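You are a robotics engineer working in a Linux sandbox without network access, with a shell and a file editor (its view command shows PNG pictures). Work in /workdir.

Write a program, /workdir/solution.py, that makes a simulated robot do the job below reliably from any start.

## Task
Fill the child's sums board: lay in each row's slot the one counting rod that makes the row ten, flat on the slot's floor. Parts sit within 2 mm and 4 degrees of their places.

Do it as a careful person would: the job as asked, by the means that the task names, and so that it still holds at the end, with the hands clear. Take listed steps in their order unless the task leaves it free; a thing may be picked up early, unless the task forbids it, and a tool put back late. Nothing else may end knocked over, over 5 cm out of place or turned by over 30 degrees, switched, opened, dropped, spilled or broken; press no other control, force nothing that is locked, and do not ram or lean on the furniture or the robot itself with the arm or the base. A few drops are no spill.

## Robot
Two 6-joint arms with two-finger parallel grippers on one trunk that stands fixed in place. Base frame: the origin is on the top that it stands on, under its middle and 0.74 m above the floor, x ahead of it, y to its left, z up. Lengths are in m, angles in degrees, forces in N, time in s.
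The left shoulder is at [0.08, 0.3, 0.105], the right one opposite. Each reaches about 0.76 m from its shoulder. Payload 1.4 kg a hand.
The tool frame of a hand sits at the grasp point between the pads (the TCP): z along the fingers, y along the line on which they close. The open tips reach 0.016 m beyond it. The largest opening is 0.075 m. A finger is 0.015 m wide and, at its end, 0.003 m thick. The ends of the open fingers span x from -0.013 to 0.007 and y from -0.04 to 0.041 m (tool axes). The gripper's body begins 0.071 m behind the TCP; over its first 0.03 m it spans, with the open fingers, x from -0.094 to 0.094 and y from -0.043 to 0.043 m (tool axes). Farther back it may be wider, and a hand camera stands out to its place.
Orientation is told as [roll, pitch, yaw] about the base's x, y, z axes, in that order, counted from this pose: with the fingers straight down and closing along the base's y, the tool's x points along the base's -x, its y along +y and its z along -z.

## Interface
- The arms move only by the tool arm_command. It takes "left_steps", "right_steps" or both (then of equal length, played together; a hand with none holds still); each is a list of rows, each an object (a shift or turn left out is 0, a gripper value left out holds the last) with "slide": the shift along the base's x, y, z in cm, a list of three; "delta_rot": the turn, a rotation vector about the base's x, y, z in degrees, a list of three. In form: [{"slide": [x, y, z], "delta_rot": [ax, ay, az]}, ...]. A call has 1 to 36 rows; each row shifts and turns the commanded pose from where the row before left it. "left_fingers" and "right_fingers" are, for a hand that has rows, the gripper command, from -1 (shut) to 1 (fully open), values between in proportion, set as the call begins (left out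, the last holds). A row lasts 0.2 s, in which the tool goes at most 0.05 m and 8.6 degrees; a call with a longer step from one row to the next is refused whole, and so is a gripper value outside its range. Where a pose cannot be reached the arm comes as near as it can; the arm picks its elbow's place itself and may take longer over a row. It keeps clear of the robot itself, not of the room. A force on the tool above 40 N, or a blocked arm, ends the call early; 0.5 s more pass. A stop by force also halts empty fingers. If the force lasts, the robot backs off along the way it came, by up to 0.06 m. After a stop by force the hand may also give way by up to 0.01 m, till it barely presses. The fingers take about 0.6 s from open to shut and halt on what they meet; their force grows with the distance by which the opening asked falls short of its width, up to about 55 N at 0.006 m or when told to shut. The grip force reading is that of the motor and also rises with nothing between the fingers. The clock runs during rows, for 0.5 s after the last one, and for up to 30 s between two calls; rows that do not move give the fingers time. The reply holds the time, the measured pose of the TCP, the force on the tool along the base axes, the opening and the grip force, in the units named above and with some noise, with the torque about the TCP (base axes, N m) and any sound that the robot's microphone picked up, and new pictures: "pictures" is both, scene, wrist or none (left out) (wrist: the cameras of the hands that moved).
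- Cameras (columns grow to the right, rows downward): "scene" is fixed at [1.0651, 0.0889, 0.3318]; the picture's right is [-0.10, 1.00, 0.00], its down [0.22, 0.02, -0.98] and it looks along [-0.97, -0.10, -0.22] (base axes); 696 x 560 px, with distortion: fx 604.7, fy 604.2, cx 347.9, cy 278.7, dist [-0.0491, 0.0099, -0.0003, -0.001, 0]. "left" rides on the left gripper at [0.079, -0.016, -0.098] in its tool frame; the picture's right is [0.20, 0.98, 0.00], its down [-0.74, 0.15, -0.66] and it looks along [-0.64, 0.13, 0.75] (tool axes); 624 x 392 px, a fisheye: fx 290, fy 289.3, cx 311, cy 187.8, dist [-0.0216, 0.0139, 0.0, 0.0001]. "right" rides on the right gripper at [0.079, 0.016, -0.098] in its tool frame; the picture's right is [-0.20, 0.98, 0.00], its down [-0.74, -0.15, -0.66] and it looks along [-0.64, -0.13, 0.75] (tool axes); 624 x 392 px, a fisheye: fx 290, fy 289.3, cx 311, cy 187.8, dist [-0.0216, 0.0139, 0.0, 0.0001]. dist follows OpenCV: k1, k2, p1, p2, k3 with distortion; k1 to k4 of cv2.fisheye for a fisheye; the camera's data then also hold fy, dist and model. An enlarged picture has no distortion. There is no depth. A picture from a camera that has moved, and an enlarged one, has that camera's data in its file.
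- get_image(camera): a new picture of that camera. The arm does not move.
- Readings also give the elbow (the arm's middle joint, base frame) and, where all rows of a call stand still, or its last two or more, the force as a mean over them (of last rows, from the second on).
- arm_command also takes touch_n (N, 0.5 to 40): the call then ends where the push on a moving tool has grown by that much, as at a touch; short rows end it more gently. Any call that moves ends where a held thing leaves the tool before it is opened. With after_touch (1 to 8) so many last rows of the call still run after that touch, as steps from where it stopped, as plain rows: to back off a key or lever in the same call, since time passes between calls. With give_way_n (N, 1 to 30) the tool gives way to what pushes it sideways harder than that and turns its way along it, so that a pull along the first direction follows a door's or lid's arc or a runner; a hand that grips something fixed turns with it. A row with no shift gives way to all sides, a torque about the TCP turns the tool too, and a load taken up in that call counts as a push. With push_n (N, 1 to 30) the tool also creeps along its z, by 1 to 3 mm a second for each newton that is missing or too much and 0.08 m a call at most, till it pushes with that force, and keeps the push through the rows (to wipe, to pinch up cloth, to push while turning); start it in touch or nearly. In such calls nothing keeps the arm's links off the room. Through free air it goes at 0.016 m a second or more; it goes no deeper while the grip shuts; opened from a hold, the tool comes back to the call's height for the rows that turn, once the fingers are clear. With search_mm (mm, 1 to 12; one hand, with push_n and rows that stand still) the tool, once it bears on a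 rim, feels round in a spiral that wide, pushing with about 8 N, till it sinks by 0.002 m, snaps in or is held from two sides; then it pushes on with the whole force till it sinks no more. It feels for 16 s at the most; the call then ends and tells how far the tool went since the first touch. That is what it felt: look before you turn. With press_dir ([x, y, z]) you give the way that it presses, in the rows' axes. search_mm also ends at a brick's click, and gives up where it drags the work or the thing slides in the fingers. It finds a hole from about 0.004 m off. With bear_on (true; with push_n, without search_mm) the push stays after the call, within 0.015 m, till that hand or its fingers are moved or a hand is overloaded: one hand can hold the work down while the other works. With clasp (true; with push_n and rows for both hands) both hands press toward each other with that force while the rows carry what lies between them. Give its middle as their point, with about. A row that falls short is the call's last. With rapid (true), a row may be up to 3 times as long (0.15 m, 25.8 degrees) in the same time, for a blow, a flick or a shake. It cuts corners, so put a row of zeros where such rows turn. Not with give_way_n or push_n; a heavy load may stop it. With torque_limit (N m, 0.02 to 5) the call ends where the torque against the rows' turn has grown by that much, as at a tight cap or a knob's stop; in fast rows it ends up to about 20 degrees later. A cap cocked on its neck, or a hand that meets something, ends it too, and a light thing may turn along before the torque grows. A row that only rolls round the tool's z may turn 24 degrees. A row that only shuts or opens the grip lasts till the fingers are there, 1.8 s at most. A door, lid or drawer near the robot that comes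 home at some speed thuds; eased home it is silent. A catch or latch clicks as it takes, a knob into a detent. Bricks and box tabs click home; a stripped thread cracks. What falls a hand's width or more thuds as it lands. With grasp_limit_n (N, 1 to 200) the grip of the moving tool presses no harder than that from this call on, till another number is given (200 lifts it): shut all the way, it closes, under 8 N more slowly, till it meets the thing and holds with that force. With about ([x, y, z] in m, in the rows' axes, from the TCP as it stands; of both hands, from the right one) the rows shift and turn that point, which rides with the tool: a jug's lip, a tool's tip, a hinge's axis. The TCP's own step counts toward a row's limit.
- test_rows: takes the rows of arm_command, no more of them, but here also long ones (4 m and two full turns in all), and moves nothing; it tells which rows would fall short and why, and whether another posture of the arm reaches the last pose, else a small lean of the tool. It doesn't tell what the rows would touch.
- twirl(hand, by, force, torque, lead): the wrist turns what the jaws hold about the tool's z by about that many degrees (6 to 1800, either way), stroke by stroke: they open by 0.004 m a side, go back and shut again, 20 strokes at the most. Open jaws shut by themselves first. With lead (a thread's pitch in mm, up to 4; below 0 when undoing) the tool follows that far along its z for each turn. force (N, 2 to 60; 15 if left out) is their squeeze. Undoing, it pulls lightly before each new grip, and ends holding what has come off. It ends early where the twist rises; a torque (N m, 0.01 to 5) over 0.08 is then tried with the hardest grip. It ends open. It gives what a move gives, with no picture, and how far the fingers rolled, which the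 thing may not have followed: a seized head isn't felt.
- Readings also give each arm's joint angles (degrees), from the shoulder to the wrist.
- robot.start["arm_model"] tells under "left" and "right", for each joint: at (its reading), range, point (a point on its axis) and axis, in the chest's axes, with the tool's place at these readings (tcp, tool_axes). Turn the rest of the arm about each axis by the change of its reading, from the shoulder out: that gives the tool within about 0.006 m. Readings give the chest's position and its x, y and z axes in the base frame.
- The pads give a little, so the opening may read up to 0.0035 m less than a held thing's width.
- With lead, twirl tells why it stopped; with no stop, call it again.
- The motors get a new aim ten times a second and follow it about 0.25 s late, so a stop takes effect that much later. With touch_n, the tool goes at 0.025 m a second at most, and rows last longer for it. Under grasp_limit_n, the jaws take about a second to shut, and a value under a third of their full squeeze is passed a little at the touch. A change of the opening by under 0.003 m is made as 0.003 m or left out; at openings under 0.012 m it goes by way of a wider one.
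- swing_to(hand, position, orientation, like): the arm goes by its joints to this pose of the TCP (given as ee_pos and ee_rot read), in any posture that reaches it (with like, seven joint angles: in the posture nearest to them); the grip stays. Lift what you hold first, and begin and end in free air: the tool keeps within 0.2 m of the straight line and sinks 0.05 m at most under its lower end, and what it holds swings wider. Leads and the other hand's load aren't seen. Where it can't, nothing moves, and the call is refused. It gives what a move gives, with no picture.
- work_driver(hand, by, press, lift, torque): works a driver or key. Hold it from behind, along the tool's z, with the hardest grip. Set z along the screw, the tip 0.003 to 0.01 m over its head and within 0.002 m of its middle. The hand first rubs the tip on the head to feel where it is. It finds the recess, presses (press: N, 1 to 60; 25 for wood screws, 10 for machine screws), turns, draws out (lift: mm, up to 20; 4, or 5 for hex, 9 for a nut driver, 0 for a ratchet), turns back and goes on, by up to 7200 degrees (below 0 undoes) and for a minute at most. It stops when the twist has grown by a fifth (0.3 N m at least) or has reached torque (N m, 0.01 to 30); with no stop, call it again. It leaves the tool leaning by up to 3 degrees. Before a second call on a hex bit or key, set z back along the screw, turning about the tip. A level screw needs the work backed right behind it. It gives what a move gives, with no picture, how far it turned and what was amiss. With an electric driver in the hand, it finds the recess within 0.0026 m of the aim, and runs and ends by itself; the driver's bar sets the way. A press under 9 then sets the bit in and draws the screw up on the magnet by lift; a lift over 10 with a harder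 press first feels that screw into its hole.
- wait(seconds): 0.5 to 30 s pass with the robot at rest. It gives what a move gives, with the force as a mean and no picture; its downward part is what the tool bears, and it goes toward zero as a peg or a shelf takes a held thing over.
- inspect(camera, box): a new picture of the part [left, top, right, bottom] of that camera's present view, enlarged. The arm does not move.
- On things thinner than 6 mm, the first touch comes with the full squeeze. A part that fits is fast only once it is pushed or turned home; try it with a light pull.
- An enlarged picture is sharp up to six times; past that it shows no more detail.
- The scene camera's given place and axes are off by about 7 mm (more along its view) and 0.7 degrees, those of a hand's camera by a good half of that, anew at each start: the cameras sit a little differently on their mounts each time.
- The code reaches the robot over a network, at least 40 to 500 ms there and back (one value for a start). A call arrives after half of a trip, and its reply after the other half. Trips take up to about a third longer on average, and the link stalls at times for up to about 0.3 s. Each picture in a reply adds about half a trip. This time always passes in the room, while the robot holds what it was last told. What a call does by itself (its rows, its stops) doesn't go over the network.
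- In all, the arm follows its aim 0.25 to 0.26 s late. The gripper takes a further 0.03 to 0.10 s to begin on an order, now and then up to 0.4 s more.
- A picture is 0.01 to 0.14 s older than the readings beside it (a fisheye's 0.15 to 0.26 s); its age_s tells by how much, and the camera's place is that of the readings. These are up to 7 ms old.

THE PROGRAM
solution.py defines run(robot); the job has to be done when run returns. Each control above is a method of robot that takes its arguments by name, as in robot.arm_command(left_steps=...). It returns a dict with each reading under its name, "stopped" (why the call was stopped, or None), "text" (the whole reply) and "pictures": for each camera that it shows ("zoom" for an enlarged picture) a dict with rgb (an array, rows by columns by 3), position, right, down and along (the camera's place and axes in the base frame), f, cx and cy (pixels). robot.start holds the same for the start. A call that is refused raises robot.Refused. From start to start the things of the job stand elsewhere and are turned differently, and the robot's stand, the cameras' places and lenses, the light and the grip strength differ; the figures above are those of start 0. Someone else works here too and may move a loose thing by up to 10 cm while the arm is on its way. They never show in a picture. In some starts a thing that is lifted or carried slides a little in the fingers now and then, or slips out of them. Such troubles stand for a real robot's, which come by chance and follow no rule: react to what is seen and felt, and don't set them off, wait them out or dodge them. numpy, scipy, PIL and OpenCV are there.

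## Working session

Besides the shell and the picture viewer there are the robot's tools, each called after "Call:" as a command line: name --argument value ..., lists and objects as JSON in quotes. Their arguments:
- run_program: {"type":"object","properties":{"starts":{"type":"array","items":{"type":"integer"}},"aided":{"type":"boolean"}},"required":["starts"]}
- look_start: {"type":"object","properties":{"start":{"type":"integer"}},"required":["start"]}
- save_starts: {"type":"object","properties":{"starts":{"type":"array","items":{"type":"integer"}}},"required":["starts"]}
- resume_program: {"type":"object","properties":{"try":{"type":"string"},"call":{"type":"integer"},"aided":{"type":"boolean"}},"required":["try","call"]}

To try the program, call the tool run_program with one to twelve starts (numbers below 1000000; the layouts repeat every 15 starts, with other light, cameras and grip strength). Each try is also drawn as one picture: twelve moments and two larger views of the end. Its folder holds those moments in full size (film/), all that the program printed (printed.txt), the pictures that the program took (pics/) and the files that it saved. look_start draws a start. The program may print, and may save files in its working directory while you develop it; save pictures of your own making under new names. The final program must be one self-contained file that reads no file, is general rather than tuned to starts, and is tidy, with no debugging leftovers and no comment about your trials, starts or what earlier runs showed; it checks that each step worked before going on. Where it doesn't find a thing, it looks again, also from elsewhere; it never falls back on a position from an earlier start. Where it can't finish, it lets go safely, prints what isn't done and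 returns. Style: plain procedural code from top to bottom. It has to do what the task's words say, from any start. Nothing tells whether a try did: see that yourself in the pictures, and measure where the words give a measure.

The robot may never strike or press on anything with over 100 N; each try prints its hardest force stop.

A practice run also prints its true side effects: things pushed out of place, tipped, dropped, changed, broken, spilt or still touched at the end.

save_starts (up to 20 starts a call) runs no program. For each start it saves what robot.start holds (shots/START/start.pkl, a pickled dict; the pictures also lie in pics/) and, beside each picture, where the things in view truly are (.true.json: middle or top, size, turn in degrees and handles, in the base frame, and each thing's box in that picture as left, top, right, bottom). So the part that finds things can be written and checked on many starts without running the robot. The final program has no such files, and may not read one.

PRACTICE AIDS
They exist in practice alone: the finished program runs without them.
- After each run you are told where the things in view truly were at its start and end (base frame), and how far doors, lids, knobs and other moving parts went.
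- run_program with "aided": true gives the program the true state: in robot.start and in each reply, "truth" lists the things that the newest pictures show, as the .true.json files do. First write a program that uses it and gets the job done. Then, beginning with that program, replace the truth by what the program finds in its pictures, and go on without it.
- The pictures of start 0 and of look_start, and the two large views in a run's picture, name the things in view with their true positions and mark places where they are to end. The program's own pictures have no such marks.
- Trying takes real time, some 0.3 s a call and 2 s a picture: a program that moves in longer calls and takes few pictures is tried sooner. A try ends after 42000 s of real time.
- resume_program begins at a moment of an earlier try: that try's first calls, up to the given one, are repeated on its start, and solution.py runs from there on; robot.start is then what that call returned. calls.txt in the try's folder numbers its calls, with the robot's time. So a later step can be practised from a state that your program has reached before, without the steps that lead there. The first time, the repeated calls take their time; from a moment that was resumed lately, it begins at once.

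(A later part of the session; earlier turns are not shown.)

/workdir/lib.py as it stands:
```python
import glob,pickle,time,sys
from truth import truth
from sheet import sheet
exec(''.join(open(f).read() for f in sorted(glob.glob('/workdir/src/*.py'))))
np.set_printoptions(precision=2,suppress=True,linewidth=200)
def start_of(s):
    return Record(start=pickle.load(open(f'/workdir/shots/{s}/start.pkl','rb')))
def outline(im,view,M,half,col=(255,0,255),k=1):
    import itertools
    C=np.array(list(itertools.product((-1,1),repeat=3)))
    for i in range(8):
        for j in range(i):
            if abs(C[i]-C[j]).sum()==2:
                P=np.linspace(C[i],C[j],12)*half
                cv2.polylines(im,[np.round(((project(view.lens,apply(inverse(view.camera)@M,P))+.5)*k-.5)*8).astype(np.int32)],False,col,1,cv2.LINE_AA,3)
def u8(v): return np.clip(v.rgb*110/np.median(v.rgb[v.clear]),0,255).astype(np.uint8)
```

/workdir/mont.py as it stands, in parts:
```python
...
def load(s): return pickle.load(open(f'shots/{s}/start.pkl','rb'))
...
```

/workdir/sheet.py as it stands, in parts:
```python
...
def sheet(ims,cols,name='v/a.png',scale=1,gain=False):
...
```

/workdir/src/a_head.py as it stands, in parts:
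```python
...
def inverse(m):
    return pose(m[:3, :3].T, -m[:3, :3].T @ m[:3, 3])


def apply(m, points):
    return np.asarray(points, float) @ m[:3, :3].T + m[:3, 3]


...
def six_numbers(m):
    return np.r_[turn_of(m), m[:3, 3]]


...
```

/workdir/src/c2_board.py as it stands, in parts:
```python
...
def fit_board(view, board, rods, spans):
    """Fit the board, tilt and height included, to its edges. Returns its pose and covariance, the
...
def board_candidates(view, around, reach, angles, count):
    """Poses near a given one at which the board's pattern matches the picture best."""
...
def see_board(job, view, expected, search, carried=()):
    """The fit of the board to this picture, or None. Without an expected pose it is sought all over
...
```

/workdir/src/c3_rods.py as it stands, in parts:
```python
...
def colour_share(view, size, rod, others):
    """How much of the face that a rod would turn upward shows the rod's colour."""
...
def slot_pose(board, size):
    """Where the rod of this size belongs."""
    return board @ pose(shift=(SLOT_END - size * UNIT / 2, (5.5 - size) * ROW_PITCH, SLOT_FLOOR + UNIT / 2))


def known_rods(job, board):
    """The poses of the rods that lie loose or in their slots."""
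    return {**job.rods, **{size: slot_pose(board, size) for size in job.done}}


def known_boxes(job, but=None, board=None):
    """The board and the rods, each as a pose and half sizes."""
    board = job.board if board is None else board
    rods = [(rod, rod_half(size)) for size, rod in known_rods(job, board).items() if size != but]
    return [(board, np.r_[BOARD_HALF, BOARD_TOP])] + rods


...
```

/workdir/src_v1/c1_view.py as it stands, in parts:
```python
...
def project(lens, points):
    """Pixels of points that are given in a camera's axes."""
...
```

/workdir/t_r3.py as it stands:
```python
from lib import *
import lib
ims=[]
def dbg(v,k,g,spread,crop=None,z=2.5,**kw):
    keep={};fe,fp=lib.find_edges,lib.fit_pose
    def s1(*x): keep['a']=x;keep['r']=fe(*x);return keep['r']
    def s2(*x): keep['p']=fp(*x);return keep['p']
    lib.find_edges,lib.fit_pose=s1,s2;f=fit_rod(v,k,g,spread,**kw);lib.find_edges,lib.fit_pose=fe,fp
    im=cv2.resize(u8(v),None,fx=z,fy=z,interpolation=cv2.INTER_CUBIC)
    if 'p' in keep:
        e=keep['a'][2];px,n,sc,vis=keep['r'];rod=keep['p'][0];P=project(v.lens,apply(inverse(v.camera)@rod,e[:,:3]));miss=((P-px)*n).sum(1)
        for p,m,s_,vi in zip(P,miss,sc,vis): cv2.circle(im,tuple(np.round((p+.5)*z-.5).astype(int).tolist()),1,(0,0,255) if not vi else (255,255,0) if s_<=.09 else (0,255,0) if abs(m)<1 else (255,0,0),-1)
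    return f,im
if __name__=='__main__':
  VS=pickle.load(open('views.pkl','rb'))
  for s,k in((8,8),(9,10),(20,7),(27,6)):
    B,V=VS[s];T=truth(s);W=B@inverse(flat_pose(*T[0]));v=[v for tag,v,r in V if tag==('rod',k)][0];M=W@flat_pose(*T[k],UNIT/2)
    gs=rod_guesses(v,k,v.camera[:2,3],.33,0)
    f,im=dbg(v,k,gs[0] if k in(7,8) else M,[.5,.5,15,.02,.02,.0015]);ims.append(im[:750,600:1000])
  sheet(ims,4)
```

View /workdir/v/a.png

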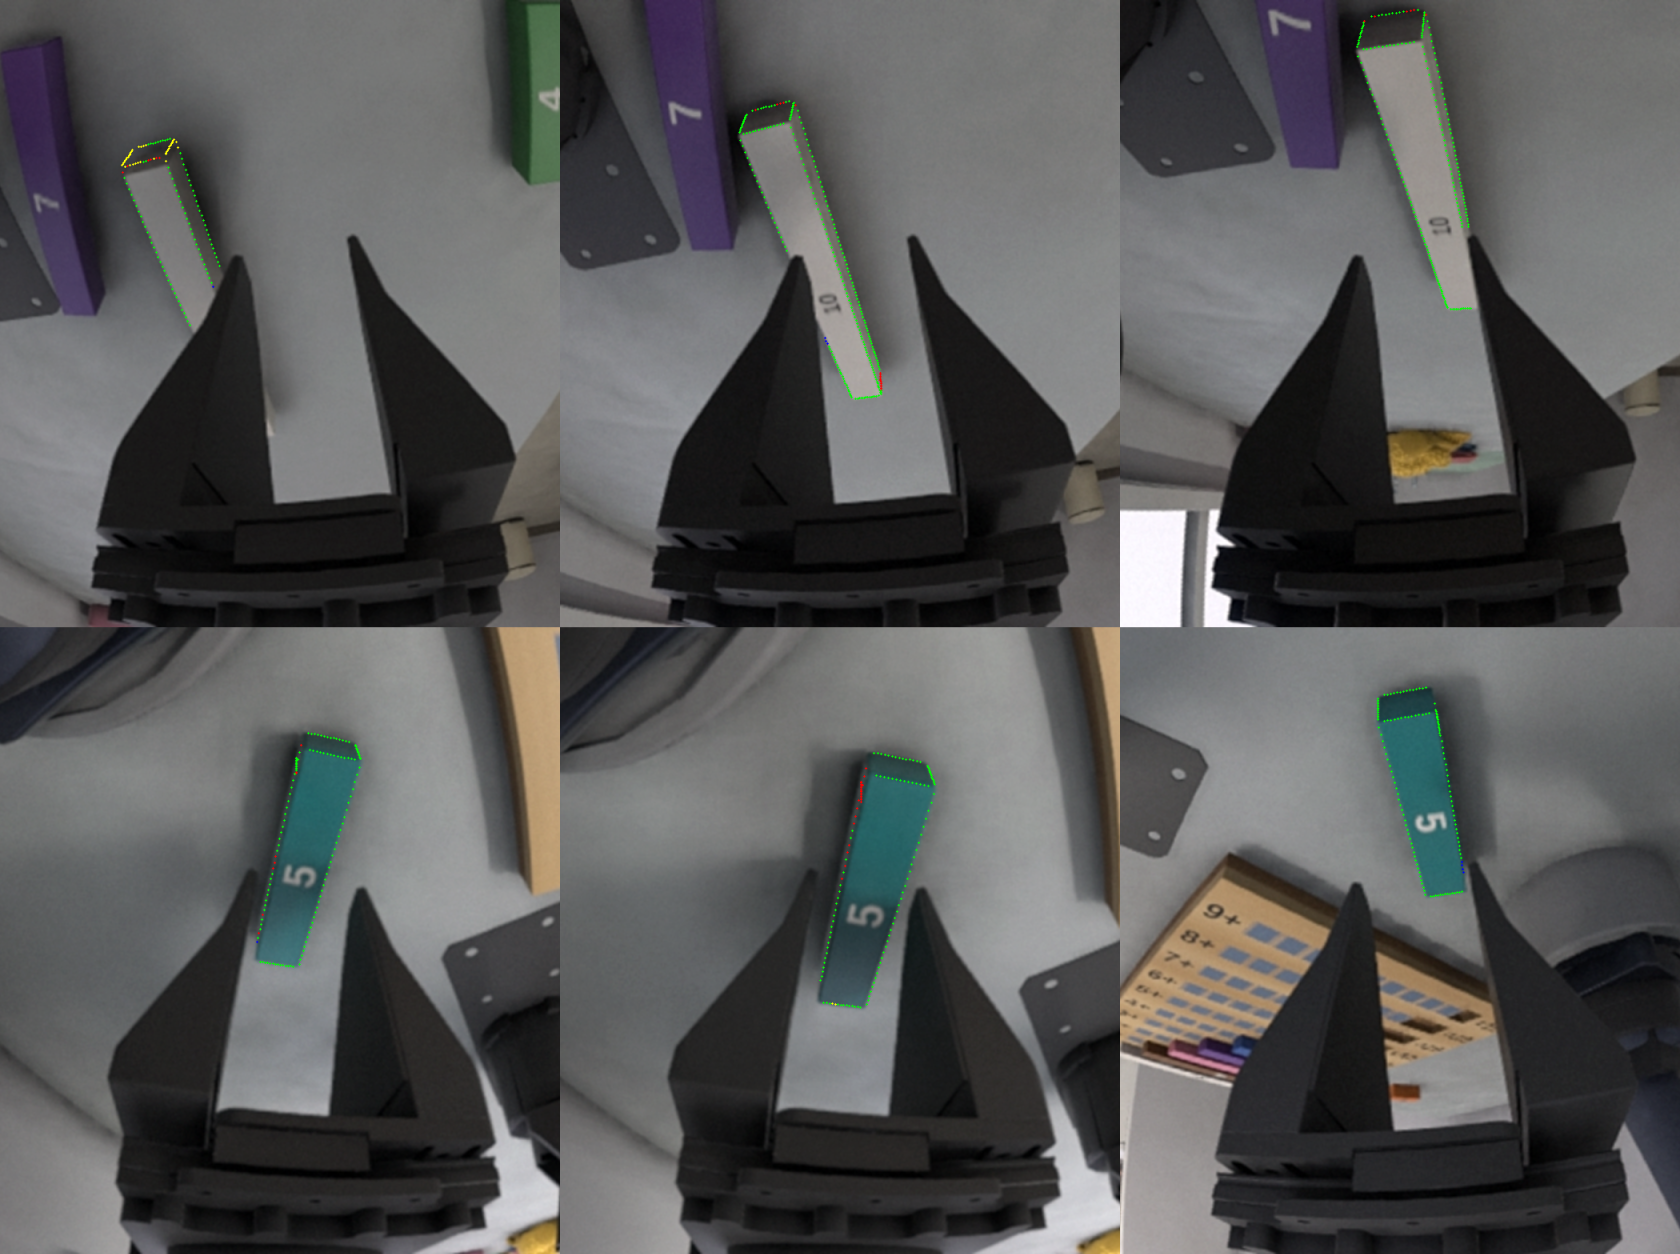

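```bash
cd /workdir && cat > t_d.py <<'EOF'
from t_r3 import *
ims=[]
for run,want in (('012_start2',[(95,6),(40,9)]),('012_start14',[(30,10),(56,9),(198,5),(207,5),(283,2),(283,3),(283,5),(283,6),(284,3),(285,5)])):
  C=pickle.load(open(f'cap_{run}.pkl','rb'))
  for n,i,a,r in C:
    if n=='is_seated' and (i,a[3]) in want:
        job,v,B,k=a;M=slot_pose(B,k);bx=known_boxes(job,k,B)
        f,im=dbg(v,k,M,[0.5, 0.1, 0.1, 0.0003, 0.0003, 0.0003],z=2.5,others=bx,spans=(0.0019,0.0012))
        c=project(v.lens,apply(inverse(v.camera),M[:3,3]))*2.5;x=int(np.clip(c[0]-200,0,1160));y=int(np.clip(c[1]-300,0,420))
        ims.append(im[y:y+560,x:x+400]);print(i,k,f and (f.share,f.ends),round(colour_share(v,k,M,bx),2))
sheet(ims,4)
EOF
python t_d.py
```

```text
40 9 (np.float64(0.7435897435897436), 2) 0.7
95 6 None 0.98
30 10 None 1.0
56 9 (np.float64(0.6182634730538922), 2) 0.98
198 5 None 0.88
207 5 None 0.76
283 2 None 0.0
283 3 None 0.0
283 5 None 0.13
283 6 None 0.36
284 3 None 0.5
285 5 None 0.44
```

View /workdir/v/a.png

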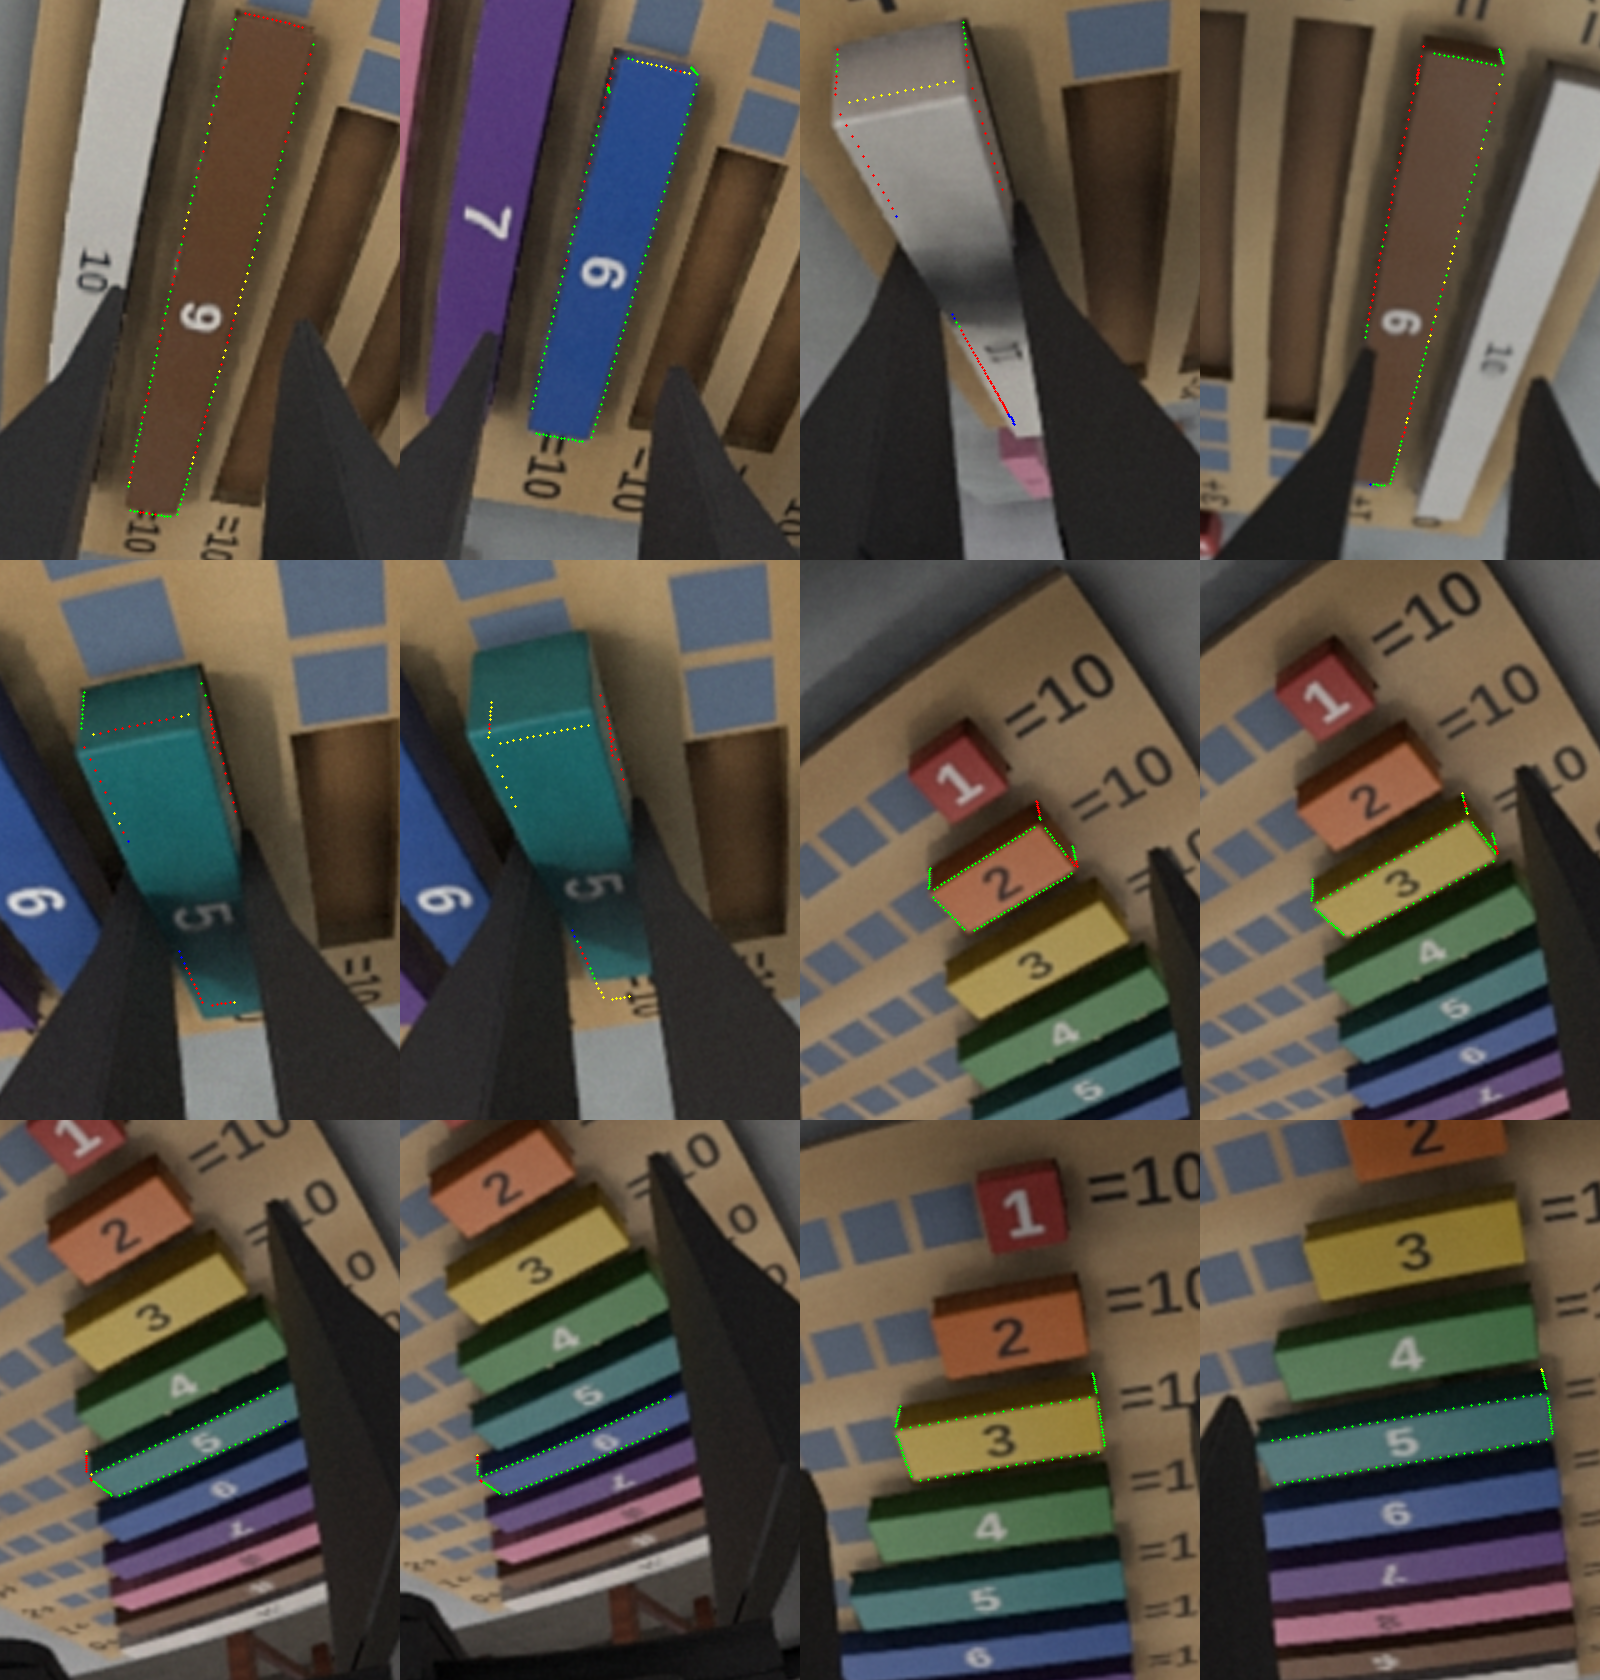

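```bash
cd /workdir && cat > t_bm.py <<'EOF'
import pickle,sys,glob,numpy as np
for d in sys.argv[1:]:
  for f in sorted(glob.glob(f'runs/{d}/log.pkl')):
    L=pickle.load(open(f,'rb'));last=None;o=[]
    for i,(n,k,r) in enumerate(L):
        if r and r['pictures']:
            for t in r.get('truth',[]):
                if t['name'].startswith('sums'):
                    c=np.array(t['centre'][:2])*1e3;a=np.radians(t['yaw'])
                    if last is not None and np.abs(c-last).max()>1.5:
                        d_=c-last;o.append(f"#{i}:({d_[0]*np.cos(a)+d_[1]*np.sin(a):.0f},{-d_[0]*np.sin(a)+d_[1]*np.cos(a):.0f})")
                    last=c
    print(f,*o)
EOF
python t_bm.py '012*' '009*'; python - <<'EOF'
import pickle
L=pickle.load(open('/workdir/runs/012_start14/log.pkl','rb'))
print(L[216][2]['truth'][0])
EOF
cat > t_d.py <<'EOF'
from t_r3 import *
C=pickle.load(open('cap_012_start14.pkl','rb'))
for n,i,a,r in C:
    if n=='board_in' and 196<i<224:
        job,v=a[:2];f=see_board(job,v,job.board,True)
        print(i,r is not None,f and (round(f.share,2),round(f.score),(six_numbers(inverse(job.board)@f.pose)*[1,1,1,1e3,1e3,1e3]).round(1)),np.sqrt(np.diag(job.doubt))[34:]*[1e3,1e3,1])
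EOF
python t_d.py
```

```text
runs/012_start14/log.pkl #39:(-2,-0) #216:(-10,-0)
runs/012_start2/log.pkl #40:(-1,4) #55:(-0,2)
runs/009_start0/log.pkl
{'name': 'sums board', 'centre': [0.245, -0.085, 0.008], 'size': [0.248, 0.32, 0.016], 'yaw': 83.0, 'tilt': 0, 'foot_top_z': [0.0, 0.016]}
198 True (np.float64(0.88), 577, array([-0.3, -0.1, -0.2, -0.5,  0.2,  0.3])) [2.21 2.48 0.4 ]
200 True (np.float64(0.88), 513, array([-0.1,  0.2, -0.1, -1.2, -0.1,  0.3])) [2.21 2.48 0.4 ]
201 True (np.float64(0.85), 507, array([-0.1, -0. , -0.2, -0.9, -0.6,  0.5])) [2.21 2.48 0.4 ]
202 True (np.float64(0.83), 482, array([ 0. , -0. , -0.2, -0.4,  0.5,  0.5])) [2.21 2.48 0.4 ]
203 True (np.float64(0.84), 491, array([-0.2,  0.2, -0.2, -1.1, -0.4,  0.2])) [2.21 2.48 0.4 ]
204 True (np.float64(0.84), 496, array([ 0.1,  0.1, -0.1, -1.1,  0.8, -0.2])) [2.21 2.48 0.4 ]
207 True (np.float64(0.86), 601, array([-0.2, -0.2, -0. ,  0.4,  0.5, -0.2])) [2.21 2.48 0.4 ]
209 True (np.float64(0.88), 517, array([-0.1,  0.2, -0.2, -1. , -0.3,  0.4])) [2.21 2.48 0.4 ]
210 True (np.float64(0.84), 488, array([ 0. ,  0.2, -0.1, -0.5,  0.5, -0.3])) [2.21 2.48 0.4 ]
211 True (np.float64(0.83), 486, array([-0.1, -0. , -0.2, -0.4, -0.4,  0.5])) [2.21 2.48 0.4 ]
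216 False None [2.21 2.48 0.4 ]
218 False None [2.21 2.48 0.4 ]
220 False (np.float64(0.65), 250, array([ 0. , -0.1,  0.7,  7.9,  0.7,  0.3])) [2.21 2.48 0.4 ]
222 True (np.float64(0.95), 1004, array([ 0.1,  0. ,  0. , -0. ,  0.1,  0.2])) [2.34 2.63 0.44]
```

```bash
cd /workdir && cat > t_d.py <<'EOF'
from t_r3 import *
C=pickle.load(open('cap_012_start14.pkl','rb'));ims=[]
B=[a[0].board for n,i,a,r in C if n=='board_in' and i==222][0]
for n,i,a,r in C:
    if n=='board_in' and i in(216,218,220):
        job,v=a[:2]
        for g in [B]+board_candidates(v,job.board,.12,range(-32,33,4),5):
            f=fit_board(v,g,known_rods(job,g),(0.007,0.005, 0.003, 0.002, 0.001))
            print(i,(six_numbers(inverse(B)@g)*[1,1,1,1e3,1e3,1e3]).round(0)[2:5],f and (round(f.share,2),round(f.score),(six_numbers(inverse(B)@f.pose)*[1,1,1,1e3,1e3,1e3]).round(1)))
        keep={};fe=lib.find_edges
        def s1(*x): keep['a']=x;keep['r']=fe(*x);return keep['r']
        lib.find_edges=s1;f=fit_board(v,B,known_rods(job,B),(0.005, 0.003, 0.002, 0.001));lib.find_edges=fe
        z=1.6;im=cv2.resize(u8(v),None,fx=z,fy=z,interpolation=cv2.INTER_CUBIC)
        e=keep['a'][2];px,nn,sc,vis=keep['r'];P=project(v.lens,apply(inverse(v.camera)@f.pose,e[:,:3]));miss=((P-px)*nn).sum(1)
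        for p,m,s_,vi in zip(P,miss,sc,vis): cv2.circle(im,tuple(np.round((p+.5)*z-.5).astype(int).tolist()),1,(0,0,255) if not vi else (255,255,0) if s_<=.3 else (0,255,0) if abs(m)<.8 else (255,0,0),-1)
        ims.append(im)
sheet(ims,2)
EOF
python t_d.py
```

```text
216 [0. 0. 0.] (np.float64(0.94), 457, array([ 0. ,  0.1,  0.1,  0.4,  0.6, -0.4]))
218 [0. 0. 0.] (np.float64(0.93), 764, array([ 0.1,  0.1,  0.2, -0.4,  1.4,  0.4]))
220 [0. 0. 0.] (np.float64(0.98), 927, array([ 0. , -0.1,  0.2,  0.4,  0.7,  0.4]))
```

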